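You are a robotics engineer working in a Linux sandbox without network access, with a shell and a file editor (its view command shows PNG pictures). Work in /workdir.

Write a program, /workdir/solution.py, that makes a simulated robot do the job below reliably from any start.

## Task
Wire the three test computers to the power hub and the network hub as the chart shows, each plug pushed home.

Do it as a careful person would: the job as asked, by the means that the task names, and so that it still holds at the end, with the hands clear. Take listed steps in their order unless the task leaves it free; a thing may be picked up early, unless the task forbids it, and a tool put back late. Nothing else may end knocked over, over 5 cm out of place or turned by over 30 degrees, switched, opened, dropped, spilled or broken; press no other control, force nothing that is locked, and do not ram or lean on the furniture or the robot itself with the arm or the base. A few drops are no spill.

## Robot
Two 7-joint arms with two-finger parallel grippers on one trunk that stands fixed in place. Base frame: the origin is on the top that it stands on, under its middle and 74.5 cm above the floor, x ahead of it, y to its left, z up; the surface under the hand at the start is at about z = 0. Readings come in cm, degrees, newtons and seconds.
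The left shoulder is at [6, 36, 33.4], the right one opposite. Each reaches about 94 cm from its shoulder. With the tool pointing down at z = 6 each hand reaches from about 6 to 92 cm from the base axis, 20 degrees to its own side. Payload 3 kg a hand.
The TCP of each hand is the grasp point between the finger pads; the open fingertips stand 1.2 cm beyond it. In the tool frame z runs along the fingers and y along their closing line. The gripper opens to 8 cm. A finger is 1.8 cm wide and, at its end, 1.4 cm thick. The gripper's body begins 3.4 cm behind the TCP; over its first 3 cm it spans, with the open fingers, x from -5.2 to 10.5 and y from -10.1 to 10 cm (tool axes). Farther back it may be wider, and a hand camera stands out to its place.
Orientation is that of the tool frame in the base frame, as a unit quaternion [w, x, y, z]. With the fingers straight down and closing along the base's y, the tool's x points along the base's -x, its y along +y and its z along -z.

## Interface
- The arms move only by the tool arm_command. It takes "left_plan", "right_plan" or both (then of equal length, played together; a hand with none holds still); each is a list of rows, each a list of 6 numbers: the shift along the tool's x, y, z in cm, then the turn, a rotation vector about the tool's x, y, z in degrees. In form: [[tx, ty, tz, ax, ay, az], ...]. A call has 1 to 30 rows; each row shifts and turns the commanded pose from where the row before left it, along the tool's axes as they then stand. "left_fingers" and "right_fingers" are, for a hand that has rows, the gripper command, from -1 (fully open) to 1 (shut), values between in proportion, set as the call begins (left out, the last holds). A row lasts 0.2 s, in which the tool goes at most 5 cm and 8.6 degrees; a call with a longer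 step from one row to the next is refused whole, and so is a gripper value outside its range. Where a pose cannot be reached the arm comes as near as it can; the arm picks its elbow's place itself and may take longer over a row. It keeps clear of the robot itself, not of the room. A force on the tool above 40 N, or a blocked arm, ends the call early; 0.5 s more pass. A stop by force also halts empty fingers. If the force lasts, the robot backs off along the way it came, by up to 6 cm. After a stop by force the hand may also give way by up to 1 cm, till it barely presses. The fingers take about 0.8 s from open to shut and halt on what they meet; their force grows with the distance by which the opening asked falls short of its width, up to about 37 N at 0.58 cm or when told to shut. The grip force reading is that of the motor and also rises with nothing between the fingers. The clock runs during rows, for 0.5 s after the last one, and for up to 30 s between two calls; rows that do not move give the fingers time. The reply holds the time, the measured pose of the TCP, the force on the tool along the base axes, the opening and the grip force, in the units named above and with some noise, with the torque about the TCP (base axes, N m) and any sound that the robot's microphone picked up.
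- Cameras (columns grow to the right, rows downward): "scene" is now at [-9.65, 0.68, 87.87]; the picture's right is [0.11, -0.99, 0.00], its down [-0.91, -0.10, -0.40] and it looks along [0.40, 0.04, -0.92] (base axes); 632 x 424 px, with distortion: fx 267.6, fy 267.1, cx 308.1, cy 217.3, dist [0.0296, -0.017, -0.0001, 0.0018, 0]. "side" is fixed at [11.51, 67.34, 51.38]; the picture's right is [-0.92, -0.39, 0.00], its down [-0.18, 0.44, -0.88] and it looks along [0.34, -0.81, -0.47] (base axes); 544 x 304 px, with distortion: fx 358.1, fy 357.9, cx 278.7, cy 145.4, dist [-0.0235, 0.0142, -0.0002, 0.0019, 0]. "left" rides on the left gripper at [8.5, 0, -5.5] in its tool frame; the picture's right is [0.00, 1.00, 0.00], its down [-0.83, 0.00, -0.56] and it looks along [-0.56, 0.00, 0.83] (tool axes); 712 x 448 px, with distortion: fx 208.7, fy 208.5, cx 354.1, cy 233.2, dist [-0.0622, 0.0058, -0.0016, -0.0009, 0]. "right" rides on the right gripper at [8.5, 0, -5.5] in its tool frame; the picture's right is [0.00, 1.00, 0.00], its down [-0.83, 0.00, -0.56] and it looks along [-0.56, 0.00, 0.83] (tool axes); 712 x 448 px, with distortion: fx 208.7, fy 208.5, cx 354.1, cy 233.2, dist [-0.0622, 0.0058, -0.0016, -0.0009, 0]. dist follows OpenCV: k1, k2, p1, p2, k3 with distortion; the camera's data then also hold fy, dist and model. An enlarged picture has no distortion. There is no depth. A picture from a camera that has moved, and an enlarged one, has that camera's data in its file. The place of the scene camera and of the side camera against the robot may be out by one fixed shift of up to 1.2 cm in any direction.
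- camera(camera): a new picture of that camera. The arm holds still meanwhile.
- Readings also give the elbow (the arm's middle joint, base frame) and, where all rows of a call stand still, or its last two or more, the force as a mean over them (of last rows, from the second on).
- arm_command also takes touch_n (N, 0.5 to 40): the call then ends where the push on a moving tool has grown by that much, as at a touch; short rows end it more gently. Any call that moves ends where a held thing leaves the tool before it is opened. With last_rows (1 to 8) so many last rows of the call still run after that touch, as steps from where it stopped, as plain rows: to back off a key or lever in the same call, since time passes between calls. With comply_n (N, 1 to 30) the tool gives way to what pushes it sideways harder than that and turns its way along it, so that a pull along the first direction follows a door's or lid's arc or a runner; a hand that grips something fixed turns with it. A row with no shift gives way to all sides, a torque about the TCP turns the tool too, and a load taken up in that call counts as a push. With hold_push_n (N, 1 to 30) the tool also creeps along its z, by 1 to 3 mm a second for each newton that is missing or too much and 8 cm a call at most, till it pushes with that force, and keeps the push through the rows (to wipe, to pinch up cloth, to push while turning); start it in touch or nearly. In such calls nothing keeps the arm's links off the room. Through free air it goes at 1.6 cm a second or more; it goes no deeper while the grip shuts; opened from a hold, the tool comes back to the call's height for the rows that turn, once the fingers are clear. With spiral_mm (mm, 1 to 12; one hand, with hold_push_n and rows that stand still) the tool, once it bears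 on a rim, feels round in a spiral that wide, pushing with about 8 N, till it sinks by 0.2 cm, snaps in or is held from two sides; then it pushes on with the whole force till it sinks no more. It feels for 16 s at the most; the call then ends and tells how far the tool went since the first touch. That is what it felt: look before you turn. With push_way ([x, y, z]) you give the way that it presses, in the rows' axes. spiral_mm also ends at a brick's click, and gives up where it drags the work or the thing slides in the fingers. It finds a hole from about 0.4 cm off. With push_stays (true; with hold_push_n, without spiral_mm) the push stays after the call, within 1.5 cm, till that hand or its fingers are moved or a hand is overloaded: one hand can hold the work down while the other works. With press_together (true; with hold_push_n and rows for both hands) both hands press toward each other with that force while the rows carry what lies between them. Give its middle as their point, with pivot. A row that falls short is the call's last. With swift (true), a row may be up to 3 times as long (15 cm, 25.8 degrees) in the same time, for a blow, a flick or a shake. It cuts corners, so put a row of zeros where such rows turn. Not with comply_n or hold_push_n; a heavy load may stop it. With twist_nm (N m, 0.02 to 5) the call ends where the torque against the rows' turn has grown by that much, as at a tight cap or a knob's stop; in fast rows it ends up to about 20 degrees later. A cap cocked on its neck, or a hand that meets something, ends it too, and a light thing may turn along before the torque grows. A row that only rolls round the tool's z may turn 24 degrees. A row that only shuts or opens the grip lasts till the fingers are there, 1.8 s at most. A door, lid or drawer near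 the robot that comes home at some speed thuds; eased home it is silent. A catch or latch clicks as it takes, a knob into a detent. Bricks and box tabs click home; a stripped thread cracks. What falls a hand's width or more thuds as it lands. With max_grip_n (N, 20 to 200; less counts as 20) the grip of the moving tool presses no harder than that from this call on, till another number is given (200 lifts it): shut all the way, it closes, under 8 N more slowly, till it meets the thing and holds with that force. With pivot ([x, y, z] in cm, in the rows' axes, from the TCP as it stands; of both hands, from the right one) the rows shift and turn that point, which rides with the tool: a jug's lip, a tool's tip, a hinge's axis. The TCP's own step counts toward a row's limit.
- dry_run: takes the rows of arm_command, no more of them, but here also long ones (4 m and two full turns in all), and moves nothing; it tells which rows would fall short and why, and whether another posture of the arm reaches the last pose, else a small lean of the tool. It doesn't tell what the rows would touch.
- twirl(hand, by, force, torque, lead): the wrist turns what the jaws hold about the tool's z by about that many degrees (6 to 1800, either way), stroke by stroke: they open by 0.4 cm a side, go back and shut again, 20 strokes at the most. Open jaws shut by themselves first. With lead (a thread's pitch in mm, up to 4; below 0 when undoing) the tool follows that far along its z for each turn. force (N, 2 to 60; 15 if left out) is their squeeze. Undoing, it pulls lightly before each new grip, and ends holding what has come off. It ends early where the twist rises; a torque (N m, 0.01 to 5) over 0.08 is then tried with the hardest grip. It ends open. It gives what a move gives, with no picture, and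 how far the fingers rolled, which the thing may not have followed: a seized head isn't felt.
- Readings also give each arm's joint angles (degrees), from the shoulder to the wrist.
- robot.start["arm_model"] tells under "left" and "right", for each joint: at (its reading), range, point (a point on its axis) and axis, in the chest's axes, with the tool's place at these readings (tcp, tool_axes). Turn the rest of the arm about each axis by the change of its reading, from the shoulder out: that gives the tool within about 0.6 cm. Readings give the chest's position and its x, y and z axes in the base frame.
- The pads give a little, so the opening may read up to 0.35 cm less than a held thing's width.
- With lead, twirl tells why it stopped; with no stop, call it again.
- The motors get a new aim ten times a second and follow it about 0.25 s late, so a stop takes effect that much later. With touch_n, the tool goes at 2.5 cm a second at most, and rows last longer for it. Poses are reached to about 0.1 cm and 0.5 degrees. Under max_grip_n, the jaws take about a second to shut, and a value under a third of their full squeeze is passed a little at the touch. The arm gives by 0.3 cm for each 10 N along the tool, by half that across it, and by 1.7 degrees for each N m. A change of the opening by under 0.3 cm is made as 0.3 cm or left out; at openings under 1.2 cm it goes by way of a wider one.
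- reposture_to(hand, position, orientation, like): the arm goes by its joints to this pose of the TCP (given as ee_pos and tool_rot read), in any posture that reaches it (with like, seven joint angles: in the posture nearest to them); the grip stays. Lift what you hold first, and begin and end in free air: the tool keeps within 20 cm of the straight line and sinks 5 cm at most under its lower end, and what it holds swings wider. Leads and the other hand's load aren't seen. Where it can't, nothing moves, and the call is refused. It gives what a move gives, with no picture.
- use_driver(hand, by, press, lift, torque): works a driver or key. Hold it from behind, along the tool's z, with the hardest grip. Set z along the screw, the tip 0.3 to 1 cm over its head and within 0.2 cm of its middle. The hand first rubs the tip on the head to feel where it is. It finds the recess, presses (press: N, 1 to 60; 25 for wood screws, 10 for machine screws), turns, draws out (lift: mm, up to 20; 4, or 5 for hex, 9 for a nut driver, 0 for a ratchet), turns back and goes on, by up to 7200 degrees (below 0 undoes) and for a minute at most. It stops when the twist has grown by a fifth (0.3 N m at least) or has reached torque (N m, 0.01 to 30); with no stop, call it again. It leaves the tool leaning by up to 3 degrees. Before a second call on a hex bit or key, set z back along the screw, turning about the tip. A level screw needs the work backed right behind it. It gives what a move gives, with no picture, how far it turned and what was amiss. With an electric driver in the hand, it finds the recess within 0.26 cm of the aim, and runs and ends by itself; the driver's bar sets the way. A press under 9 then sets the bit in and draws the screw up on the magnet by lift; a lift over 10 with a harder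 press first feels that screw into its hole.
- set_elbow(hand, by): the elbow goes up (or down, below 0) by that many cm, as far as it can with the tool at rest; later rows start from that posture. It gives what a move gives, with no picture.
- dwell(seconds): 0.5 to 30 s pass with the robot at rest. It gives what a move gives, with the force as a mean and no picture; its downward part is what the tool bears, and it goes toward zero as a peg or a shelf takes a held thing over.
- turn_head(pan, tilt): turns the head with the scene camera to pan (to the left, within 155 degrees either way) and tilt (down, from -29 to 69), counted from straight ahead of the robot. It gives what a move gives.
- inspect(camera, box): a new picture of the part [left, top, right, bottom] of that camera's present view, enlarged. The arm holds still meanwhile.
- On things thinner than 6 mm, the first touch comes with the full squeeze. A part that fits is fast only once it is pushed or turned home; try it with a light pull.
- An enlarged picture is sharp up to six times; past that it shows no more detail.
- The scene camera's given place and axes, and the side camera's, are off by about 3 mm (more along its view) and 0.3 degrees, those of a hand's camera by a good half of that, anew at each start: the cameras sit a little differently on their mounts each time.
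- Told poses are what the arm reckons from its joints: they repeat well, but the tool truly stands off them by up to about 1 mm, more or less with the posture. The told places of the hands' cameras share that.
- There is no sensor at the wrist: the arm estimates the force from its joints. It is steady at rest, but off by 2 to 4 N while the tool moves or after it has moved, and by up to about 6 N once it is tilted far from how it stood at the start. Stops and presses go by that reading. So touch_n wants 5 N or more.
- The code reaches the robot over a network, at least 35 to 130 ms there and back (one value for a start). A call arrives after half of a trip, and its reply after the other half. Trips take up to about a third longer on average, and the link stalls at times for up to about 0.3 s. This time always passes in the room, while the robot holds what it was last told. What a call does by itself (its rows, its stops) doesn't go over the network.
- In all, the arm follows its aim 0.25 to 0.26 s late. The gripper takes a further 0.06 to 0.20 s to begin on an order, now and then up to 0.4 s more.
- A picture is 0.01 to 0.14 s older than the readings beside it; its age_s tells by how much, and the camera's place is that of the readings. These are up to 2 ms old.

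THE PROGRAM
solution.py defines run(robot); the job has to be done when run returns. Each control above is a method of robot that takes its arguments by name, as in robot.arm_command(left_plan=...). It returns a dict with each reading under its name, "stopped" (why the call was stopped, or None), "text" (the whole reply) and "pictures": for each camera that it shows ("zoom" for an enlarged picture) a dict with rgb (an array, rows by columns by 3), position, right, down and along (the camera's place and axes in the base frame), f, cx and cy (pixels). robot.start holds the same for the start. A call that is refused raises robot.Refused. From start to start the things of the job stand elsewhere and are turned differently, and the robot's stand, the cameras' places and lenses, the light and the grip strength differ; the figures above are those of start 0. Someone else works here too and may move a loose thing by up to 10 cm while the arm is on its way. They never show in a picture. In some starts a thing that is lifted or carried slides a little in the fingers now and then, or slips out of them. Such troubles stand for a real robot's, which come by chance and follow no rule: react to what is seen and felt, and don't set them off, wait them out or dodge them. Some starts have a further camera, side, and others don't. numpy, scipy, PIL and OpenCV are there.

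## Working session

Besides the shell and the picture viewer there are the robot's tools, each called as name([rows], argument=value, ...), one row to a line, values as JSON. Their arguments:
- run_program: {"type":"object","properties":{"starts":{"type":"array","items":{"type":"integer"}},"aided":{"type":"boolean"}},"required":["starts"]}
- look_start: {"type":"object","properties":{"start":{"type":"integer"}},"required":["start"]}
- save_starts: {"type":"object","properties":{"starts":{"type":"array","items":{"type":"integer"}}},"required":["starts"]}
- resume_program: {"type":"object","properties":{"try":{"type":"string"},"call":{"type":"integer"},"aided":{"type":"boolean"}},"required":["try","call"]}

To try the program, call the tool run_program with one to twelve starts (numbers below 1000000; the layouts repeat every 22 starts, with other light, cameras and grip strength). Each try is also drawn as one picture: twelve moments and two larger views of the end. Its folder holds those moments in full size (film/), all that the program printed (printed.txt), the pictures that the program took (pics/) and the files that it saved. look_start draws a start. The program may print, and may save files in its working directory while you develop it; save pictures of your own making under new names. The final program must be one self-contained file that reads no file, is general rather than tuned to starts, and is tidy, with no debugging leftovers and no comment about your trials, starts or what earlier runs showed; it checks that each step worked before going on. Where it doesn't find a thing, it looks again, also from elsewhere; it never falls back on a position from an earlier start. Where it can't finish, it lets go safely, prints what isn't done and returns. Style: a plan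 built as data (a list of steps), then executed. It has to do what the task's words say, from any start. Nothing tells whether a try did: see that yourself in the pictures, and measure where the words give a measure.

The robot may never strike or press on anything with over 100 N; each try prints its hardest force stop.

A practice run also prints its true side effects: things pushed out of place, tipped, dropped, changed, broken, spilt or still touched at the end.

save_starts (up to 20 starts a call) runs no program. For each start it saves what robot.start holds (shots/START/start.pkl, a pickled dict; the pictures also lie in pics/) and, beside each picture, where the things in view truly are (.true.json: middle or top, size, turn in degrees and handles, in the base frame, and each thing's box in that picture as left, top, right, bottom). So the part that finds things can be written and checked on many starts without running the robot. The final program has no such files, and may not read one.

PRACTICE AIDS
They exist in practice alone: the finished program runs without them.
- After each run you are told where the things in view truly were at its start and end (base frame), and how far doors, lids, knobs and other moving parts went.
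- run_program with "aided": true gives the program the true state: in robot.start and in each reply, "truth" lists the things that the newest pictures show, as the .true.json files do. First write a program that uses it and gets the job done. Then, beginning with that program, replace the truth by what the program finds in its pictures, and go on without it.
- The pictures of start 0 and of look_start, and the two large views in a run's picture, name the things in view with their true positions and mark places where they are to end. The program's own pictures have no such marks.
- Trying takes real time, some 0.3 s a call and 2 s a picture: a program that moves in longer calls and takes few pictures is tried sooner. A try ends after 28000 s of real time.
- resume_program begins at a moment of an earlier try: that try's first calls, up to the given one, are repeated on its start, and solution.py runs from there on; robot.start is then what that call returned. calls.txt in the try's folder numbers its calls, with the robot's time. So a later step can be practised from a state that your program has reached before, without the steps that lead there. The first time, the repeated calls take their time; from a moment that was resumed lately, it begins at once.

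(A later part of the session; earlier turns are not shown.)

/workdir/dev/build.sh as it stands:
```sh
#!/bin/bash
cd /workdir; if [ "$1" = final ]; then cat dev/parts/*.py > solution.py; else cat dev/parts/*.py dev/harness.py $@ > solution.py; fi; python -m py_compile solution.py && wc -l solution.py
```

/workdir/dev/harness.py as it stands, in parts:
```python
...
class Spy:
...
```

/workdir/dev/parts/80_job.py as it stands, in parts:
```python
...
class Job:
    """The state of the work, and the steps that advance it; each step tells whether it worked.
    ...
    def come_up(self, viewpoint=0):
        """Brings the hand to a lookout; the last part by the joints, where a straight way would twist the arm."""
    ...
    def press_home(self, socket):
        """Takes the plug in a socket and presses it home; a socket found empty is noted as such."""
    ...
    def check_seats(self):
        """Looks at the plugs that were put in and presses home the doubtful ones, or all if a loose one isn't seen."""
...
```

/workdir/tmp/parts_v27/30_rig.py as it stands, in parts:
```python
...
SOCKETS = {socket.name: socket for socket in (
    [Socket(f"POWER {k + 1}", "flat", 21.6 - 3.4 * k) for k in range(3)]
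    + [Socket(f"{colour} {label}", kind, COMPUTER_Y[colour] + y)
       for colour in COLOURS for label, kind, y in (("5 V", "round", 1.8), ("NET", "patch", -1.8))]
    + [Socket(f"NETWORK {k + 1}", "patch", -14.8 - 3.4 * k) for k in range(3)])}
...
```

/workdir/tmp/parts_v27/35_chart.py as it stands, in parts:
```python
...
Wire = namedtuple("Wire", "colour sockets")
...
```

```bash
cd /workdir; grep -v "choose_grasp\|loose_leads\|look_closely\|still_there" runs/051_start146/log.txt | cut -c1-220
```

```text
      stop#4 touch [ 34.29 -10.15   7.33]
      wary False
bring False [ 34.29 -10.15   7.33] ()
  #14 put_down P([ 31.8 -28.6   1.4] y-17 p4 r0) 7.40 ->
()
  #17 loose_ends -> (E(<yellow patch [ 32.2 -28.7] y-23 s0.78 w0.79> yellow NET t1.2 True) E(<yellow patch [ 31.  -32.9] y-33 s0.99 w1.43> NETWORK 2 t12.7 False))
  #17 choose_swing B01 L <yellow patch [ 32.2 -28.7] y-23 s0.78 w0.79> -> G([ 17.2 -22.5   1.6] y41 p-30 r0 o2.4 b17.3 c4.1) in[ 0. -0.] leave P([ 17.7 -23.    2.1] y11 p-30 r0)
  #17 choose_swing B01 R <yellow patch [ 32.2 -28.7] y-23 s0.78 w0.79> -> None None
  #25 pick_up -> True (0.29) -0.04
  #34 loose_ends -> (E(<yellow patch [ 33.1 -29.1] y-18 s0.84 w1.28> yellow NET t1.2 True) E(<yellow patch [ 30.2 -32.5] y-23 s0.98 w1.49> NETWORK 2 t13.4 False))
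  #34 choose_swing B03 L <yellow patch [ 33.1 -29.1] y-18 s0.84 w1.28> -> G([ 17.6 -22.7   1.6] y44 p-30 r0 o2.4 b17.3 c3.8) leave P([ 17.9 -23.3   2.1] y14 p-30 r0)
  #34 choose_swing B03 R <yellow patch [ 33.1 -29.1] y-18 s0.84 w1.28> -> None None
  #39 pick_up -> True (0.29) -0.03
  #48 loose_ends -> (E(<yellow patch [ 33.4 -29.2] y-23 s0.85 w1.39> yellow NET t1.2 True) E(<yellow patch [ 30.9 -32.8] y-23 s0.98 w1.49> NETWORK 2 t13.2 False))
  #50 chosen <yellow patch [ 33.2 -29.3] y-23 s0.82 w0.65> G([ 32.4 -29.    1.4] y-23 p4 r-0 o2.2 b0.7 direct c2.1) in[-0.4 -1.8] leave yellow NET left
  #58 pick_up -> True (1.37) -0.01
      wary True
      grip 8 [ 0.92 -0.77  4.  ] [0. 0. 0.]
      heard#68 snap [38.31 -8.8   4.97]
  #71 push_in yellow NET -> True
  #77 loose_ends -> (E(<yellow patch [ 31.  -32.3] y-48 s0.99 w1.39> NETWORK 2 t0.0 False))
  #79 chosen <yellow patch [ 31.  -32.1] y-47 s1.00 w1.45> G([ 30.7 -31.8   1.5] y-47 p12 r-0 o2.3 b0.0 direct c0.2) NETWORK 2 left
  #84 pick_up -> True (1.40) -0.10
      regrip 12 [ 0.35 -0.77 12.  ] [-0.31  0.01  1.61]
      heard#93 snap [ 38.84 -25.19   4.91]
  #96 push_in NETWORK 2 -> True
  #96 connect yellow NET-NETWORK 2 -> True t=612 cpu=18 
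```

```bash
cd /workdir; ls runs/051_start146 runs/051_start146/film; tail -25 runs/051_start146/calls.txt | cut -c1-200
```

```text
runs/051_start146:
b01.pkl
b02.pkl
b03.pkl
b04.pkl
b05.pkl
b06.pkl
b07.pkl
b09.pkl
b10.pkl
b11.pkl
calls.txt
film
film.png
g08.pkl
g12.pkl
log.txt
pics
printed.txt
solution.py

runs/051_start146/film:
00_424s.png
01_446s.png
02_446s.png
03_470s.png
04_495s.png
05_524s.png
06_524s.png
07_556s.png
08_587s.png
09_619s.png
10_619s.png
11_619s.png
311 578.6 s arm_command
312 578.6 s inspect
313 578.7 s inspect
314 584.0 s arm_command
315 584.0 s inspect
316 587.4 s arm_command
317 587.4 s inspect
318 588.8 s arm_command
319 592.0 s arm_command
320 593.7 s arm_command
321 595.1 s arm_command
322 598.0 s arm_command
323 598.1 s inspect
324 599.6 s arm_command
325 599.7 s inspect
326 602.1 s arm_command
327 603.4 s arm_command
328 604.3 s arm_command
329 607.6 s arm_command
330 608.4 s arm_command
331 610.5 s arm_command
332 612.1 s arm_command
333 613.8 s arm_command
334 616.8 s arm_command
335 619.0 s reposture_to
```

View /workdir/runs/051_start146/film.png

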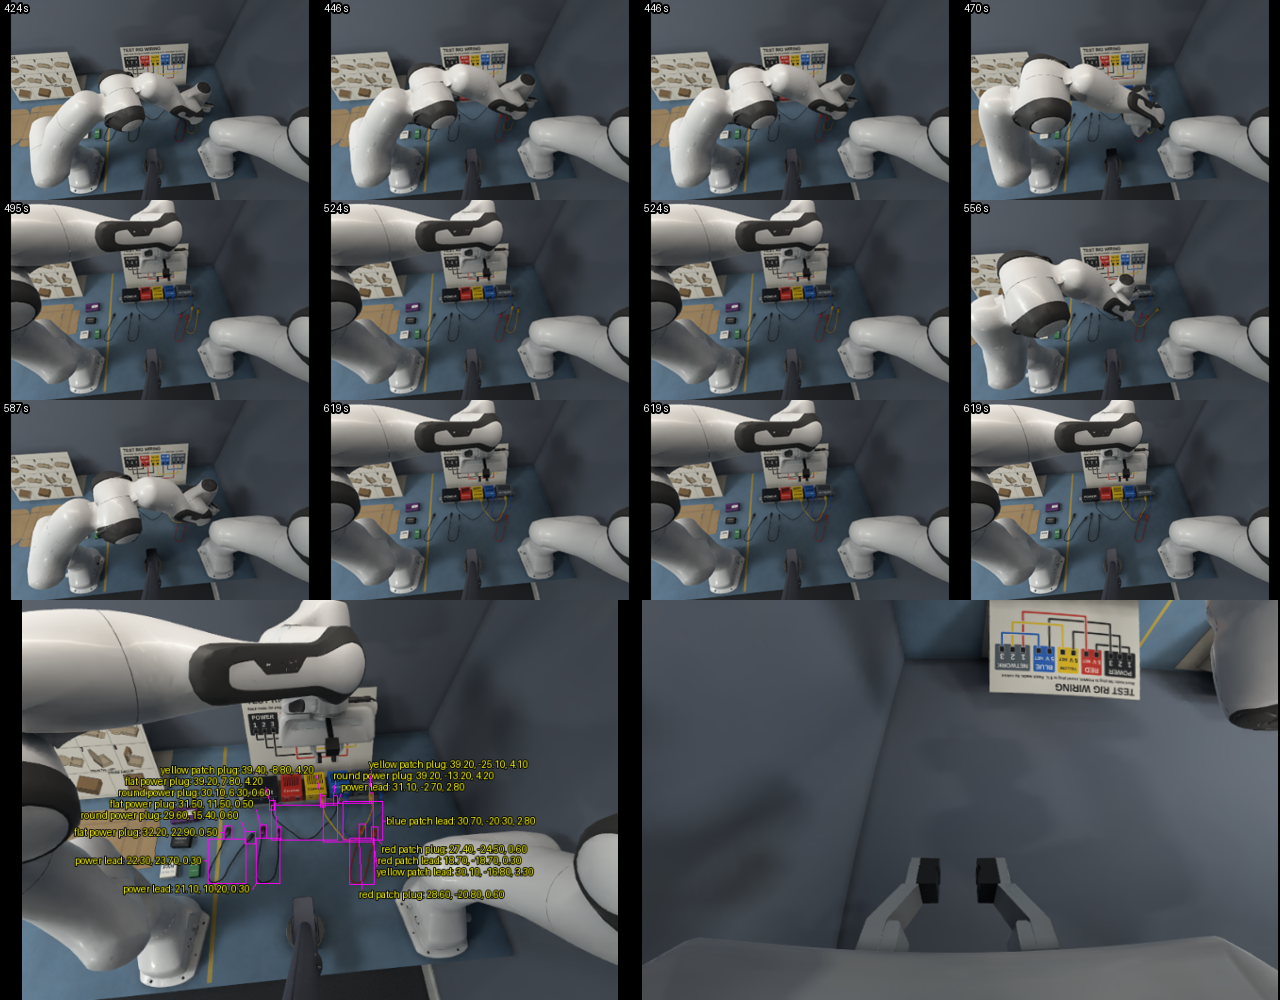

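```bash
cd /workdir; cat > tmp/x1.py <<'EOF'

def run(robot):
    robot=Spy(robot)
    robot.start={**robot.start,'pictures':{n:robot.camera(camera=n)['pictures'][n] for n in('left','right')}}
    job=Job(robot);S=SOCKETS
    job.hands[0].rig=np.array([40.49,-7.01,4.14,0.12]);job.hands[0].shift=np.array([-0.05,0.01,0.01])
    job.hands[1].rig=np.array([40.47,-7.03,4.13,-0.03]);job.hands[1].shift=np.array([0.05,0.02,-0.33])
    job.hand=h=job.hands[1]
    job.wires=[Wire(c,(S[a],S[b])) for c,a,b in (('black','POWER 1','red 5 V'),('black','POWER 2','yellow 5 V'),('black','POWER 3','blue 5 V'),('red','red NET','NETWORK 1'),('yellow','yellow NET','NETWORK 2'),('blue','blue NET','NETWORK 3'))]
    job.seated={S['POWER 3']:'black',S['blue 5 V']:'black',S['NETWORK 3']:'blue',S['blue NET']:'blue',S['NETWORK 2']:'yellow',S['yellow NET']:'yellow'}
    def T(tag):
        for t in robot.camera(camera='left')['truth']:
            if 'yellow patch plug' in t['name']: print(tag,{k:v for k,v in t.items() if k not in('box','corners')})
    T('start')
    job.check_seats();T('checked')
    job.press_home(S['NETWORK 2']);job.come_up();T('pressed')
EOF
dev/build.sh tmp/x1.py; cat dev/parts/55_grip.py | sed -n 60,90p
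```

```text
2317 solution.py
def measure_grip(views, kind, planned):
    """How a plug sits in the fingers (as planned if nearly so), from pictures with different backgrounds, or None."""
    grip, hand = planned, views[0].tool @ TOOL_DOWN
    pitches = np.arange(max(planned[2] - 24, -42), 49, 1.2) - planned[2]
    rounds = ((0.03, np.arange(-1.2, 1.21, 0.3), np.arange(-1.3, 1.7, 0.04), pitches),
              (0.02, np.arange(-0.8, 0.81, 0.1), np.arange(-0.2, 0.21, 0.02), np.arange(-8, 8.1, 0.66)),
              (0.015, np.arange(-0.2, 0.21, 0.05), np.arange(-0.04, 0.041, 0.01), np.arange(-2, 2.1, 0.33)))
    for blur, *ranges in rounds:
        grips = grips_near(grip, *ranges)
        axes = hand @ Rotation.from_euler("y", grips[:, 2:], degrees=True).as_matrix()
        middles = views[0].tcp + axes[..., 0] * grips[:, :1] + axes[..., 2] * grips[:, 1:2]
        match = outline_match(views, kind, middles, axes, blur).mean(1)
        best = np.argmax(match - 0.02 * np.log1p(((grips - planned) / [0.15, 0.15, 3.0]) ** 2).sum(1))
        grip = grips[best]
    if match[best] < 0.45:
        return None
    return planned if (np.abs(grip - planned) < [0.3, 0.16, 2.8]).all() else grip


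def sits_home(view, rig, socket):
    """Whether a picture from behind shows a plug at a socket that hides even the top of the socket's pale rim."""
    half, top = MOUTHS[socket.kind]
    lines = block([0.0], socket.y + half * np.linspace(-0.4, 0.4, 5), top + np.arange(-0.2, 0.31, 0.02))
    pale = cv2.GaussianBlur(view.rgb, (0, 0), 0.015 * view.pixels_per_cm(socket_place(rig, socket))).min(-1)
    pale = sample(np.log(pale + 8), view.project(on_rig(rig, lines))).reshape(5, -1).mean(0)
    middles = on_rig(rig, block(np.linspace(-0.25, 0.1, 12) - BODY / 2, socket.y + np.linspace(-0.12, 0.12, 9), [0.0]))
    heel = outline_match([view], socket.kind, middles, turn(rig[3]), 0.02)[:, 16:].mean(1)
    return heel.max() > 0.35 and (pale[6:-6] - np.maximum(pale[:-12], pale[12:])).max() < 0.18
```

resume_program(try="051_start146", call=335, aided=true)

```text
start 146: the program ran to its end; ended at 668 s after 37 calls; force stops 0; side effects: none; picture: runs/052_start146/film.png
truly, at the start (base frame, cm): power lead middle [28.9, 24.8, 0.3]; flat power plug middle [38.4, 21.5, 0.5], turned -122.0 degrees; round power plug middle [36.0, 17.6, 0.6], turned -122.0 degrees; power lead middle [24.1, 10.5, 0.3]; flat power plug middle [34.2, 10.9, 0.5], turned -101.0 degrees; round power plug middle [33.4, 6.4, 0.6], turned -101.0 degrees; power lead middle [18.6, -3.5, 0.4]; flat power plug middle [28.5, -1.2, 0.5], turned -90.0 degrees; round power plug middle [28.3, -6.0, 0.6], turned -90.0 degrees; red patch lead middle [18.6, -18.5, 0.3]; red patch plug middle [28.8, -20.3, 0.6], turned -113.0 degrees; red patch plug middle [27.0, -24.6, 0.6], turned -113.0 degrees; yellow patch lead middle [29.3, -30.7, 0.3]; yellow patch plug middle [39.2, -33.6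, 0.6], turned -119.0 degrees; yellow patch plug middle [36.9, -37.6, 0.6], turned -119.0 degrees; blue patch lead middle [20.6, -8.2, 0.3]
truly, at the end (base frame, cm): power lead middle [22.3, 23.7, 0.3]; flat power plug middle [32.2, 22.9, 0.5], turned -110.0 degrees; round power plug middle [29.6, 15.4, 0.6], turned -130.0 degrees; power lead middle [21.1, 10.2, 0.3]; flat power plug middle [31.5, 11.5, 0.5], turned -98.0 degrees; round power plug middle [30.1, 6.3, 0.6], turned -93.0 degrees; power lead middle [31.1, -2.7, 2.8]; flat power plug middle [39.2, 7.8, 4.2], turned -90.0 degrees; round power plug middle [39.2, -13.2, 4.2], turned -90.0 degrees; red patch lead middle [18.7, -18.7, 0.3]; red patch plug middle [28.6, -20.8, 0.6], turned -117.0 degrees; red patch plug middle [27.4, -24.5, 0.6], turned -109.0 degrees; yellow patch lead middle [30.2, -16.9, 3.3]; yellow patch plug middle [39.4, -8.8, 4.2], turned -90.0 degrees; yellow patch plug middle [39.4, -25.2, 4.2], turned -90.0 degrees; blue patch lead middle [30.6, -20.7, 2.9]
start {'name': 'yellow patch plug', 'centre': [39.4, -8.8, 4.2], 'size': [1.4, 1.2, 4.9], 'yaw': -90.0, 'tilt': 90, 'foot_top_z': [3.6, 4.8]}
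start {'name': 'yellow patch plug', 'centre': [39.2, -25.1, 4.1], 'size': [1.4, 1.2, 4.9], 'yaw': -93.0, 'tilt': 92, 'foot_top_z': [3.4, 4.8]}
checked {'name': 'yellow patch plug', 'centre': [39.4, -8.8, 4.2], 'size': [1.4, 1.2, 4.9], 'yaw': -90.0, 'tilt': 90, 'foot_top_z': [3.6, 4.8]}
checked {'name': 'yellow patch plug', 'centre': [39.4, -25.2, 4.2], 'size': [1.4, 1.2, 4.9], 'yaw': -90.0, 'tilt': 91, 'foot_top_z': [3.5, 4.8]}
pressed {'name': 'yellow patch plug', 'centre': [39.4, -8.8, 4.2], 'size': [1.4, 1.2, 4.9], 'yaw': -90.0, 'tilt': 90, 'foot_top_z': [3.6, 4.8]}
pressed {'name': 'yellow patch plug', 'centre': [39.4, -25.2, 4.2], 'size': [1.4, 1.2, 4.9], 'yaw': -90.0, 'tilt': 91, 'foot_top_z': [3.5, 4.8]}
```

```bash
cd /workdir; cat runs/052_start146/log.txt | cut -c1-200; grep -h "seat .* False" runs/04[49]*/log.txt | wc -l;  grep -h "seat .* True" runs/04[49]*/log.txt | wc -l
```

```text
      seat 1 POWER 3 True
      seat 2 yellow NET True
      seat 3 blue 5 V True
      seat 4 blue NET True
      seat 5 NETWORK 3 False
      seat 6 NETWORK 2 False
      stop#15 touch [ 38.57 -28.63   4.91]
  #18 press_home NETWORK 3 -> None
      stop#23 touch [ 38.65 -25.25   4.86]
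  #26 press_home NETWORK 2 -> None
  #26 check_seats -> 6
      stop#32 touch [ 38.41 -25.24   4.88]
  #35 press_home NETWORK 2 -> None
19
330
```

```bash
cd /workdir; dev/build.sh; rm -rf tmp/parts_v28; cp -r dev/parts tmp/parts_v28
```

```text
2301 solution.py
```

run_program(starts=[168,260,177,174,181,190,282,199,196,164,169,175])

```text
start 168: the program ran to its end; ended at 838 s after 464 calls; force stops 0; side effects: none; picture: runs/053_start168/film.png
truly, at the start (base frame, cm): power lead middle [28.9, 24.8, 0.3]; flat power plug middle [38.4, 21.5, 0.5], turned -122.0 degrees; round power plug middle [36.0, 17.6, 0.6], turned -122.0 degrees; power lead middle [24.1, 10.5, 0.3]; flat power plug middle [34.2, 10.9, 0.5], turned -101.0 degrees; round power plug middle [33.4, 6.4, 0.6], turned -101.0 degrees; power lead middle [18.6, -3.5, 0.4]; flat power plug middle [28.5, -1.2, 0.5], turned -90.0 degrees; round power plug middle [28.3, -6.0, 0.6], turned -90.0 degrees; red patch lead middle [18.6, -18.5, 0.3]; red patch plug middle [28.8, -20.3, 0.6], turned -113.0 degrees; red patch plug middle [27.0, -24.6, 0.6], turned -113.0 degrees; yellow patch lead middle [29.3, -30.7, 0.3]; yellow patch plug middle [39.2, -33.6, 0.6], turned -119.0 degrees; yellow patch plug middle [36.9, -37.6, 0.6], turned -119.0 degrees; blue patch lead middle [20.6, -8.2, 0.3]
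truly, at the end (base frame, cm): power lead middle [29.8, 8.7, 2.5]; flat power plug middle [39.2, 14.6, 4.2], turned -90.0 degrees; round power plug middle [39.2, 2.8, 4.2], turned -90.0 degrees; power lead middle [31.2, -2.8, 2.7]; flat power plug middle [39.2, 7.8, 4.2], turned -90.0 degrees; round power plug middle [39.2, -13.2, 4.2], turned -90.0 degrees; power lead middle [30.3, 3.2, 2.4]; flat power plug middle [39.1, 11.2, 4.2], turned -90.0 degrees; round power plug middle [39.2, -5.2, 4.2], turned -90.0 degrees; red patch lead middle [31.1, -11.2, 2.7]; red patch plug middle [39.4, -0.8, 4.2], turned -90.0 degrees; red patch plug middle [39.4, -21.8, 4.2], turned -90.0 degrees; yellow patch lead middle [30.3, -16.8, 2.5]; yellow patch plug middle [39.4, -8.8, 4.2], turned -90.0 degrees; yellow patch plug middle [39.4, -25.2, 4.2], turned -91.0 degrees; blue patch lead middle [29.9, -22.6, 2.3]
All six leads are in as the chart shows.

start 260: the program ran to its end; ended at 1356 s after 742 calls; force stops 0; side effects: none; picture: runs/053_start260/film.png
truly, at the start (base frame, cm): power lead middle [21.7, 6.6, 0.3]; flat power plug middle [31.7, 8.3, 0.5], turned -93.0 degrees; round power plug middle [31.4, 3.7, 0.6], turned -93.0 degrees; power lead middle [17.9, -2.8, 0.3]; flat power plug middle [28.0, -3.2, 0.5], turned -106.0 degrees; round power plug middle [26.8, -7.7, 0.6], turned -106.0 degrees; power lead middle [26.4, -14.1, 0.3]; flat power plug middle [34.5, -7.5, 0.5], turned -61.0 degrees; round power plug middle [35.9, -12.0, 0.6], turned -60.0 degrees; red patch lead middle [14.6, -21.8, 0.4]; red patch plug middle [24.9, -21.9, 0.7], turned -104.0 degrees; red patch plug middle [23.9, -26.5, 0.6], turned -103.0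 degrees; yellow patch lead middle [30.3, -50.0, 0.3]; yellow patch plug middle [37.0, -42.3, 0.6], turned -54.0 degrees; yellow patch plug middle [39.8, -46.0, 0.6], turned -54.0 degrees; blue patch lead middle [25.3, -21.2, 0.4]
truly, at the end (base frame, cm): power lead middle [29.8, -1.3, 2.5]; flat power plug middle [39.1, 4.6, 4.2], turned -90.0 degrees; round power plug middle [39.2, -7.2, 4.1], turned -90.0 degrees; power lead middle [30.3, -7.0, 2.7]; flat power plug middle [39.1, 1.2, 4.2], turned -89.0 degrees; round power plug middle [39.2, -15.2, 4.2], turned -90.0 degrees; power lead middle [32.2, -13.6, 1.7]; flat power plug middle [39.1, -2.2, 4.2], turned -89.0 degrees; round power plug middle [39.1, -23.2, 4.1], turned -89.0 degrees; red patch lead middle [31.1, -20.7, 3.0]; red patch plug middle [39.3, -10.8, 4.2], turned -89.0 degrees; red patch plug middle [39.3, -31.7, 4.2], turned -92.0 degrees; yellow patch lead middle [30.7, -27.6, 1.9]; yellow patch plug middle [39.4, -18.8, 4.2], turned -90.0 degrees; yellow patch plug middle [39.3, -35.1, 4.2], turned -92.0 degrees; blue patch lead middle [31.6, -27.2, 2.2]
aborted

start 177: the program ran to its end; ended at 1578 s after 832 calls; force stops 0; side effects: none; picture: runs/053_start177/film.png
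truly, at the start (base frame, cm): power lead middle [23.4, 7.6, 0.4]; flat power plug middle [32.0, 14.2, 0.5], turned -65.0 degrees; round power plug middle [32.3, 9.6, 0.6], turned -58.0 degrees; power lead middle [31.2, 8.5, 0.8]; flat power plug middle [40.9, 8.4, 0.5], turned -99.0 degrees; round power plug middle [40.1, 3.8, 0.6], turned -99.0 degrees; power lead middle [26.5, -0.3, 0.5]; flat power plug middle [36.3, -2.9, 0.5], turned -117.0 degrees; round power plug middle [34.0, -6.8, 0.6], turned -120.0 degrees; red patch lead middle [30.6, -29.6, 0.3]; red patch plug middle [40.2, -25.7, 0.6], turned -81.0 degrees; red patch plug middle [41.0, -30.2, 0.6], turned -81.0 degrees; yellow patch lead middle [23.5, -38.0, 0.3]; yellow patch plug middle [33.4, -35.4, 0.6], turned -88.0 degrees; yellow patch plug middle [33.6, -40.0, 0.6], turned -88.0 degrees; blue patch lead middle [29.0, -11.4, 0.3]
truly, at the end (base frame, cm): power lead middle [36.5, -2.9, 3.5]; flat power plug middle [44.1, 6.2, 4.2], turned -89.0 degrees; round power plug middle [44.2, -10.2, 4.2], turned 90.0 degrees; power lead middle [37.0, -0.4, 3.3]; flat power plug middle [44.1, 9.6, 4.2], turned -89.0 degrees; round power plug middle [44.1, -2.2, 4.1], turned -90.0 degrees; power lead middle [37.1, -8.5, 2.7]; flat power plug middle [44.1, 2.8, 4.2], turned -89.0 degrees; round power plug middle [44.1, -18.1, 4.1], turned -93.0 degrees; red patch lead middle [36.1, -15.8, 2.7]; red patch plug middle [44.4, -5.8, 4.2], turned -90.0 degrees; red patch plug middle [44.4, -26.8, 4.2], turned -90.0 degrees; yellow patch lead middle [35.4, -22.6, 2.3]; yellow patch plug middle [44.4, -13.8, 4.2], turned -90.0 degrees; yellow patch plug middle [44.3, -30.2, 4.2], turned -90.0 degrees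; blue patch lead middle [35.2, -26.0, 2.6]
All six leads are in as the chart shows.

start 174: the program ran to its end; ended at 995 s after 532 calls; force stops 0; side effects: none; picture: runs/053_start174/film.png
truly, at the start (base frame, cm): power lead middle [23.0, 11.1, 0.3]; flat power plug middle [29.6, 18.8, 0.5], turned -54.0 degrees; round power plug middle [32.3, 15.1, 0.6], turned -54.0 degrees; power lead middle [21.3, 3.7, 0.3]; flat power plug middle [30.1, 8.7, 0.5], turned -73.0 degrees; round power plug middle [31.4, 4.3, 0.6], turned -73.0 degrees; power lead middle [19.3, -4.7, 0.3]; flat power plug middle [28.9, -1.5, 0.5], turned -85.0 degrees; round power plug middle [29.4, -6.1, 0.6], turned -85.0 degrees; red patch lead middle [21.9, -17.6, 0.4]; red patch plug middle [31.2, -19.9, 0.6], turned -122.0 degrees; red patch plug middle [31.1, -23.4, 0.6], turned -111.0 degrees; yellow patch lead middle [24.4, -36.8, 0.3]; yellow patch plug middle [34.2, -33.7, 0.6], turned -85.0 degrees; yellow patch plug middle [34.5, -38.3, 0.6], turned -85.0 degrees; blue patch lead middle [23.7, -12.5, 0.4]
truly, at the end (base frame, cm): power lead middle [29.9, 8.7, 2.3]; flat power plug middle [39.2, 14.6, 4.2], turned -90.0 degrees; round power plug middle [39.2, 2.8, 4.2], turned -90.0 degrees; power lead middle [30.4, 3.0, 2.3]; flat power plug middle [39.1, 11.2, 4.2], turned -90.0 degrees; round power plug middle [39.2, -5.2, 4.2], turned -90.0 degrees; power lead middle [31.2, -2.7, 2.6]; flat power plug middle [39.1, 7.8, 4.3], turned -89.0 degrees; round power plug middle [39.2, -13.2, 4.2], turned -91.0 degrees; red patch lead middle [30.9, -11.4, 2.8]; red patch plug middle [39.3, -0.8, 4.2], turned -90.0 degrees; red patch plug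 middle [39.3, -21.8, 4.2], turned -90.0 degrees; yellow patch lead middle [30.3, -16.9, 2.7]; yellow patch plug middle [39.4, -8.8, 4.2], turned -90.0 degrees; yellow patch plug middle [39.4, -25.2, 4.2], turned -90.0 degrees; blue patch lead middle [29.9, -22.3, 2.0]
All six leads are in as the chart shows.

start 181: the program ran to its end; ended at 1011 s after 545 calls; force stops 0; side effects: none; picture: runs/053_start181/film.png
truly, at the start (base frame, cm): power lead middle [13.8, 12.0, 0.3]; flat power plug middle [22.6, 16.9, 0.5], turned -74.0 degrees; round power plug middle [23.9, 12.5, 0.6], turned -74.0 degrees; power lead middle [25.5, 14.4, 0.5]; flat power plug middle [35.5, 14.1, 0.5], turned -107.0 degrees; round power plug middle [34.2, 9.7, 0.6], turned -107.0 degrees; power lead middle [23.0, 3.5, 0.3]; flat power plug middle [32.9, 1.7, 0.5], turned -113.0 degrees; round power plug middle [31.1, -2.6, 0.6], turned -113.0 degrees; red patch lead middle [15.3, -9.7, 0.3]; red patch plug middle [25.2, -6.9, 0.6], turned -88.0 degrees; red patch plug middle [25.4, -11.5, 0.6], turned -88.0 degrees; yellow patch lead middle [28.4, -27.4, 1.7]; yellow patch plug middle [37.3, -31.1, 0.7], turned -134.0 degrees; yellow patch plug middle [35.8, -34.4, 0.8], turned -44.0 degrees; blue patch lead middle [25.2, -22.0, 0.4]
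truly, at the end (base frame, cm): power lead middle [29.8, 8.7, 2.5]; flat power plug middle [39.1, 14.6, 4.2], turned -90.0 degrees; round power plug middle [39.2, 2.8, 4.2], turned -90.0 degrees; power lead middle [30.6, 2.1, 2.7]; flat power plug middle [39.1, 11.2, 4.2], turned -89.0 degrees; round power plug middle [39.2, -5.2, 4.2], turned -89.0 degrees; power lead middle [31.3, -2.7, 2.4]; flat power plug middle [39.2, 7.8, 4.2], turned -90.0 degrees; round power plug middle [39.2, -13.2, 4.2], turned -90.0 degrees; red patch lead middle [31.1, -11.2, 2.4]; red patch plug middle [39.4, -0.8, 4.2], turned -90.0 degrees; red patch plug middle [39.4, -21.8, 4.2], turned -90.0 degrees; yellow patch lead middle [31.3, -17.6, 2.9]; yellow patch plug middle [39.4, -8.8, 4.2], turned -90.0 degrees; yellow patch plug middle [39.4, -25.2, 4.2], turned -90.0 degrees; blue patch lead middle [32.8, -18.8, 2.9]
All six leads are in as the chart shows.

start 190: the program ran to its end; ended at 994 s after 521 calls; force stops 0; side effects: none; picture: runs/053_start190/film.png
truly, at the start (base frame, cm): power lead middle [28.9, 24.8, 0.3]; flat power plug middle [38.4, 21.5, 0.5], turned -122.0 degrees; round power plug middle [36.0, 17.6, 0.6], turned -122.0 degrees; power lead middle [24.1, 10.5, 0.3]; flat power plug middle [34.2, 10.9, 0.5], turned -101.0 degrees; round power plug middle [33.4, 6.4, 0.6], turned -101.0 degrees; power lead middle [18.6, -3.5, 0.4]; flat power plug middle [28.5, -1.2, 0.5], turned -90.0 degrees; round power plug middle [28.3, -6.0, 0.6], turned -90.0 degrees; red patch lead middle [18.6, -18.5, 0.3]; red patch plug middle [28.8, -20.3, 0.6], turned -113.0 degrees; red patch plug middle [27.0, -24.6, 0.6], turned -113.0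 degrees; yellow patch lead middle [29.3, -30.7, 0.3]; yellow patch plug middle [39.2, -33.6, 0.6], turned -119.0 degrees; yellow patch plug middle [36.9, -37.6, 0.6], turned -119.0 degrees; blue patch lead middle [20.6, -8.2, 0.3]
truly, at the end (base frame, cm): power lead middle [29.9, 8.7, 2.4]; flat power plug middle [39.1, 14.6, 4.2], turned -90.0 degrees; round power plug middle [39.2, 2.8, 4.2], turned -90.0 degrees; power lead middle [30.4, 2.8, 2.2]; flat power plug middle [39.1, 11.2, 4.2], turned -88.0 degrees; round power plug middle [39.2, -5.2, 4.2], turned -90.0 degrees; power lead middle [31.3, -2.7, 2.4]; flat power plug middle [39.1, 7.8, 4.2], turned -90.0 degrees; round power plug middle [39.2, -13.2, 4.2], turned -90.0 degrees; red patch lead middle [31.0, -11.2, 2.6]; red patch plug middle [39.4, -0.8, 4.2], turned -90.0 degrees; red patch plug middle [39.4, -21.8, 4.2], turned -90.0 degrees; yellow patch lead middle [30.4, -17.4, 2.4]; yellow patch plug middle [39.4, -8.8, 4.2], turned -90.0 degrees; yellow patch plug middle [39.4, -25.2, 4.2], turned -90.0 degrees; blue patch lead middle [30.3, -21.2, 2.7]
All six leads are in as the chart shows.

start 282: the program ran to its end; ended at 939 s after 498 calls; force stops 0; side effects: none; picture: runs/053_start282/film.png
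truly, at the start (base frame, cm): power lead middle [21.7, 6.6, 0.3]; flat power plug middle [31.7, 8.3, 0.5], turned -93.0 degrees; round power plug middle [31.4, 3.7, 0.6], turned -93.0 degrees; power lead middle [17.9, -2.8, 0.3]; flat power plug middle [28.0, -3.2, 0.5], turned -106.0 degrees; round power plug middle [26.8, -7.7, 0.6], turned -106.0 degrees; power lead middle [26.4, -14.1, 0.3]; flat power plug middle [34.5, -7.5, 0.5], turned -61.0 degrees; round power plug middle [35.9, -12.0, 0.6], turned -60.0 degrees; red patch lead middle [14.6, -21.8, 0.4]; red patch plug middle [24.9, -21.9, 0.7], turned -104.0 degrees; red patch plug middle [23.9, -26.5, 0.6], turned -103.0 degrees; yellow patch lead middle [30.3, -50.0, 0.3]; yellow patch plug middle [37.0, -42.3, 0.6], turned -54.0 degrees; yellow patch plug middle [39.8, -46.0, 0.6], turned -54.0 degrees; blue patch lead middle [25.3, -21.2, 0.4]
truly, at the end (base frame, cm): power lead middle [29.8, -1.3, 2.4]; flat power plug middle [39.1, 4.6, 4.2], turned -90.0 degrees; round power plug middle [39.2, -7.2, 4.2], turned -90.0 degrees; power lead middle [30.3, -7.0, 2.5]; flat power plug middle [39.1, 1.2, 4.2], turned -90.0 degrees; round power plug middle [39.2, -15.2, 4.2], turned -90.0 degrees; power lead middle [31.2, -12.7, 2.5]; flat power plug middle [39.1, -2.2, 4.2], turned -90.0 degrees; round power plug middle [39.2, -23.2, 4.2], turned -90.0 degrees; red patch lead middle [31.0, -21.4, 2.7]; red patch plug middle [39.3, -10.8, 4.2], turned -90.0 degrees; red patch plug middle [39.4, -31.8, 4.2], turned -90.0 degrees; yellow patch lead middle [30.4, -26.5, 2.5]; yellow patch plug middle [39.4, -18.8, 4.2], turned -90.0 degrees; yellow patch plug middle [39.4, -35.2, 4.2], turned -90.0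 degrees; blue patch lead middle [29.9, -32.5, 2.2]
All six leads are in as the chart shows.

start 199: the program ran to its end; ended at 1272 s after 658 calls; force stops 0; side effects: none; picture: runs/053_start199/film.png
truly, at the start (base frame, cm): power lead middle [23.4, 7.6, 0.4]; flat power plug middle [32.0, 14.2, 0.5], turned -65.0 degrees; round power plug middle [32.3, 9.6, 0.6], turned -58.0 degrees; power lead middle [31.2, 8.5, 0.8]; flat power plug middle [40.9, 8.4, 0.5], turned -99.0 degrees; round power plug middle [40.1, 3.8, 0.6], turned -99.0 degrees; power lead middle [26.5, -0.2, 0.5]; flat power plug middle [36.3, -2.9, 0.5], turned -116.0 degrees; round power plug middle [34.0, -6.8, 0.6], turned -120.0 degrees; red patch lead middle [30.7, -29.6, 0.3]; red patch plug middle [40.2, -25.7, 0.6], turned -80.0 degrees; red patch plug middle [41.0, -30.2, 0.6], turned -81.0 degrees; yellow patch lead middle [23.5, -38.0, 0.3]; yellow patch plug middle [33.4, -35.3, 0.6], turned -88.0 degrees; yellow patch plug middle [33.6, -39.9, 0.6], turned -88.0 degrees; blue patch lead middle [29.1, -11.3, 0.3]
truly, at the end (base frame, cm): power lead middle [35.4, -2.0, 2.2]; flat power plug middle [44.1, 6.2, 4.2], turned -90.0 degrees; round power plug middle [44.1, -10.2, 4.1], turned -90.0 degrees; power lead middle [35.0, 4.3, 2.1]; flat power plug middle [44.1, 9.6, 4.1], turned -90.0 degrees; round power plug middle [44.1, -2.1, 4.1], turned -93.0 degrees; power lead middle [38.0, -7.6, 3.3]; flat power plug middle [44.1, 2.8, 4.2], turned 90.0 degrees; round power plug middle [44.2, -18.2, 4.2], turned 90.0 degrees; red patch lead middle [36.1, -16.3, 2.4]; red patch plug middle [44.4, -5.8, 4.2], turned -90.0 degrees; red patch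 plug middle [44.4, -26.8, 4.2], turned -90.0 degrees; yellow patch lead middle [35.3, -21.7, 2.8]; yellow patch plug middle [44.4, -13.8, 4.2], turned -90.0 degrees; yellow patch plug middle [44.4, -30.2, 4.2], turned -90.0 degrees; blue patch lead middle [34.9, -27.6, 2.2]
All six leads are in as the chart shows.

start 196: the program ran to its end; ended at 787 s after 438 calls; force stops 0; side effects: none; picture: runs/053_start196/film.png
truly, at the start (base frame, cm): power lead middle [23.0, 11.1, 0.3]; flat power plug middle [29.6, 18.8, 0.5], turned -54.0 degrees; round power plug middle [32.3, 15.1, 0.6], turned -54.0 degrees; power lead middle [21.3, 3.7, 0.3]; flat power plug middle [30.1, 8.7, 0.5], turned -73.0 degrees; round power plug middle [31.4, 4.3, 0.6], turned -73.0 degrees; power lead middle [19.3, -4.7, 0.3]; flat power plug middle [28.9, -1.5, 0.5], turned -85.0 degrees; round power plug middle [29.4, -6.1, 0.6], turned -85.0 degrees; red patch lead middle [21.9, -17.6, 0.4]; red patch plug middle [31.2, -19.9, 0.6], turned -122.0 degrees; red patch plug middle [31.1, -23.4, 0.6], turned -111.0 degrees; yellow patch lead middle [24.4, -36.8, 0.3]; yellow patch plug middle [34.2, -33.7, 0.6], turned -85.0 degrees; yellow patch plug middle [34.5, -38.3, 0.6], turned -85.0 degrees; blue patch lead middle [23.7, -12.5, 0.4]
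truly, at the end (base frame, cm): power lead middle [29.9, 8.7, 2.3]; flat power plug middle [39.2, 14.6, 4.2], turned -90.0 degrees; round power plug middle [39.2, 2.8, 4.2], turned -90.0 degrees; power lead middle [30.4, 2.8, 2.3]; flat power plug middle [39.2, 11.2, 4.2], turned -90.0 degrees; round power plug middle [39.2, -5.2, 4.2], turned -90.0 degrees; power lead middle [31.2, -2.6, 2.6]; flat power plug middle [39.1, 7.8, 4.2], turned -90.0 degrees; round power plug middle [39.2, -13.2, 4.2], turned -90.0 degrees; red patch lead middle [30.9, -11.5, 2.9]; red patch plug middle [39.3, -0.8, 4.2], turned -90.0 degrees; red patch plug middle [39.3, -21.8, 4.2], turned -90.0 degrees; yellow patch lead middle [32.4, -15.8, 3.7]; yellow patch plug middle [39.4, -8.8, 4.2], turned -90.0 degrees; yellow patch plug middle [39.4, -25.2, 4.2], turned -90.0 degrees; blue patch lead middle [29.9, -22.4, 2.2]
All six leads are in as the chart shows.

start 164: the program ran to its end; ended at 1024 s after 547 calls; force stops 0; side effects: none; picture: runs/053_start164/film.png
truly, at the start (base frame, cm): power lead middle [27.3, 22.8, 0.3]; flat power plug middle [37.2, 21.0, 0.5], turned -113.0 degrees; round power plug middle [35.4, 16.8, 0.6], turned -113.0 degrees; power lead middle [24.1, 3.0, 0.3]; flat power plug middle [32.7, 8.3, 0.5], turned -71.0 degrees; round power plug middle [34.2, 4.0, 0.6], turned -71.0 degrees; power lead middle [26.4, -7.6, 0.4]; flat power plug middle [36.4, -6.0, 0.5], turned -94.0 degrees; round power plug middle [36.1, -10.5, 0.6], turned -94.0 degrees; red patch lead middle [19.0, -20.3, 0.3]; red patch plug middle [29.4, -20.3, 0.6], turned -103.0 degrees; red patch plug middle [28.3, -24.8, 0.6], turned -103.0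 degrees; yellow patch lead middle [30.5, -38.5, 0.3]; yellow patch plug middle [40.2, -35.1, 0.6], turned -84.0 degrees; yellow patch plug middle [40.7, -39.7, 0.6], turned -84.0 degrees; blue patch lead middle [19.6, -10.0, 0.3]
truly, at the end (base frame, cm): power lead middle [30.3, 3.7, 2.8]; flat power plug middle [39.2, 11.2, 4.2], turned -90.0 degrees; round power plug middle [39.2, -5.2, 4.2], turned -91.0 degrees; power lead middle [31.1, -2.8, 2.6]; flat power plug middle [39.2, 7.8, 4.2], turned -90.0 degrees; round power plug middle [39.2, -13.2, 4.2], turned -90.0 degrees; power lead middle [30.1, 7.1, 3.0]; flat power plug middle [39.1, 14.6, 4.2], turned -90.0 degrees; round power plug middle [39.2, 2.8, 4.2], turned -90.0 degrees; red patch lead middle [31.2, -11.3, 2.2]; red patch plug middle [39.4, -0.8, 4.2], turned -90.0 degrees; red patch plug middle [39.4, -21.8, 4.2], turned -90.0 degrees; yellow patch lead middle [30.5, -17.7, 2.2]; yellow patch plug middle [39.4, -8.8, 4.2], turned -90.0 degrees; yellow patch plug middle [39.4, -25.2, 4.2], turned -90.0 degrees; blue patch lead middle [30.1, -21.0, 2.5]
All six leads are in as the chart shows.

start 169: the program ran to its end; ended at 944 s after 514 calls; force stops 0; side effects: none; picture: runs/053_start169/film.png
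truly, at the start (base frame, cm): power lead middle [31.1, 15.7, 0.3]; flat power plug middle [37.7, 23.4, 0.5], turned -54.0 degrees; round power plug middle [40.4, 19.7, 0.6], turned -54.0 degrees; power lead middle [14.5, 2.5, 0.4]; flat power plug middle [24.7, 2.6, 0.5], turned -102.0 degrees; round power plug middle [23.5, -1.9, 0.6], turned -103.0 degrees; power lead middle [23.3, -1.9, 0.3]; flat power plug middle [33.1, 0.7, 0.5], turned -88.0 degrees; round power plug middle [33.2, -3.9, 0.6], turned -88.0 degrees; red patch lead middle [20.8, -18.0, 0.3]; red patch plug middle [31.1, -17.4, 0.6], turned -100.0 degrees; red patch plug middle [30.3, -22.0, 0.6], turned -100.0 degrees; yellow patch lead middle [27.9, -39.3, 0.3]; yellow patch plug middle [36.6, -33.7, 0.6], turned -70.0 degrees; yellow patch plug middle [38.1, -38.1, 0.6], turned -70.0 degrees; blue patch lead middle [22.1, -9.7, 0.3]
truly, at the end (base frame, cm): power lead middle [29.7, 8.5, 3.1]; flat power plug middle [39.2, 14.6, 4.2], turned -90.0 degrees; round power plug middle [39.2, 2.8, 4.2], turned -90.0 degrees; power lead middle [31.9, -0.8, 3.2]; flat power plug middle [39.1, 7.8, 4.2], turned -90.0 degrees; round power plug middle [39.1, -13.1, 4.2], turned -93.0 degrees; power lead middle [30.5, 2.3, 2.4]; flat power plug middle [39.1, 11.2, 4.2], turned -88.0 degrees; round power plug middle [39.2, -5.2, 4.1], turned -90.0 degrees; red patch lead middle [30.9, -11.2, 2.9]; red patch plug middle [39.4, -0.8, 4.2], turned -90.0 degrees; red patch plug middle [39.4, -21.8, 4.2], turned -90.0 degrees; yellow patch lead middle [32.3, -15.7, 4.1]; yellow patch plug middle [39.4, -8.8, 4.2], turned -90.0 degrees; yellow patch plug middle [39.4, -25.2, 4.2], turned -90.0 degrees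; blue patch lead middle [29.8, -22.7, 2.4]
All six leads are in as the chart shows.

start 175: the program ran to its end; ended at 909 s after 490 calls; force stops 0; side effects: none; picture: runs/053_start175/film.png
truly, at the start (base frame, cm): power lead middle [22.9, 19.8, 0.3]; flat power plug middle [32.8, 18.2, 0.5], turned -113.0 degrees; round power plug middle [31.1, 13.9, 0.6], turned -113.0 degrees; power lead middle [21.5, 9.9, 0.3]; flat power plug middle [31.5, 8.5, 0.5], turned -111.0 degrees; round power plug middle [29.9, 4.2, 0.6], turned -111.0 degrees; power lead middle [18.6, -1.6, 0.3]; flat power plug middle [28.6, -0.5, 0.5], turned -97.0 degrees; round power plug middle [28.1, -5.1, 0.6], turned -97.0 degrees; red patch lead middle [24.7, -20.7, 0.4]; red patch plug middle [34.4, -20.7, 0.6], turned -105.0 degrees; red patch plug middle [34.9, -23.0, 0.6], turned -91.0 degrees; yellow patch lead middle [24.0, -37.2, 0.3]; yellow patch plug middle [33.6, -33.6, 0.6], turned -82.0 degrees; yellow patch plug middle [34.3, -38.2, 0.6], turned -82.0 degrees; blue patch lead middle [25.4, -15.5, 0.4]
truly, at the end (base frame, cm): power lead middle [29.8, 8.6, 2.7]; flat power plug middle [39.1, 14.6, 4.3], turned -89.0 degrees; round power plug middle [39.2, 2.8, 4.2], turned -90.0 degrees; power lead middle [30.3, 3.0, 2.4]; flat power plug middle [39.1, 11.2, 4.2], turned -89.0 degrees; round power plug middle [39.2, -5.2, 4.2], turned -91.0 degrees; power lead middle [31.3, -2.7, 2.4]; flat power plug middle [39.2, 7.8, 4.2], turned -90.0 degrees; round power plug middle [39.2, -13.2, 4.2], turned -90.0 degrees; red patch lead middle [31.1, -11.3, 2.5]; red patch plug middle [39.4, -0.8, 4.2], turned -90.0 degrees; red patch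 plug middle [39.4, -21.8, 4.2], turned -90.0 degrees; yellow patch lead middle [32.4, -15.8, 3.7]; yellow patch plug middle [39.3, -8.8, 4.2], turned -90.0 degrees; yellow patch plug middle [39.4, -25.2, 4.2], turned -90.0 degrees; blue patch lead middle [29.9, -22.3, 2.3]
All six leads are in as the chart shows.
```

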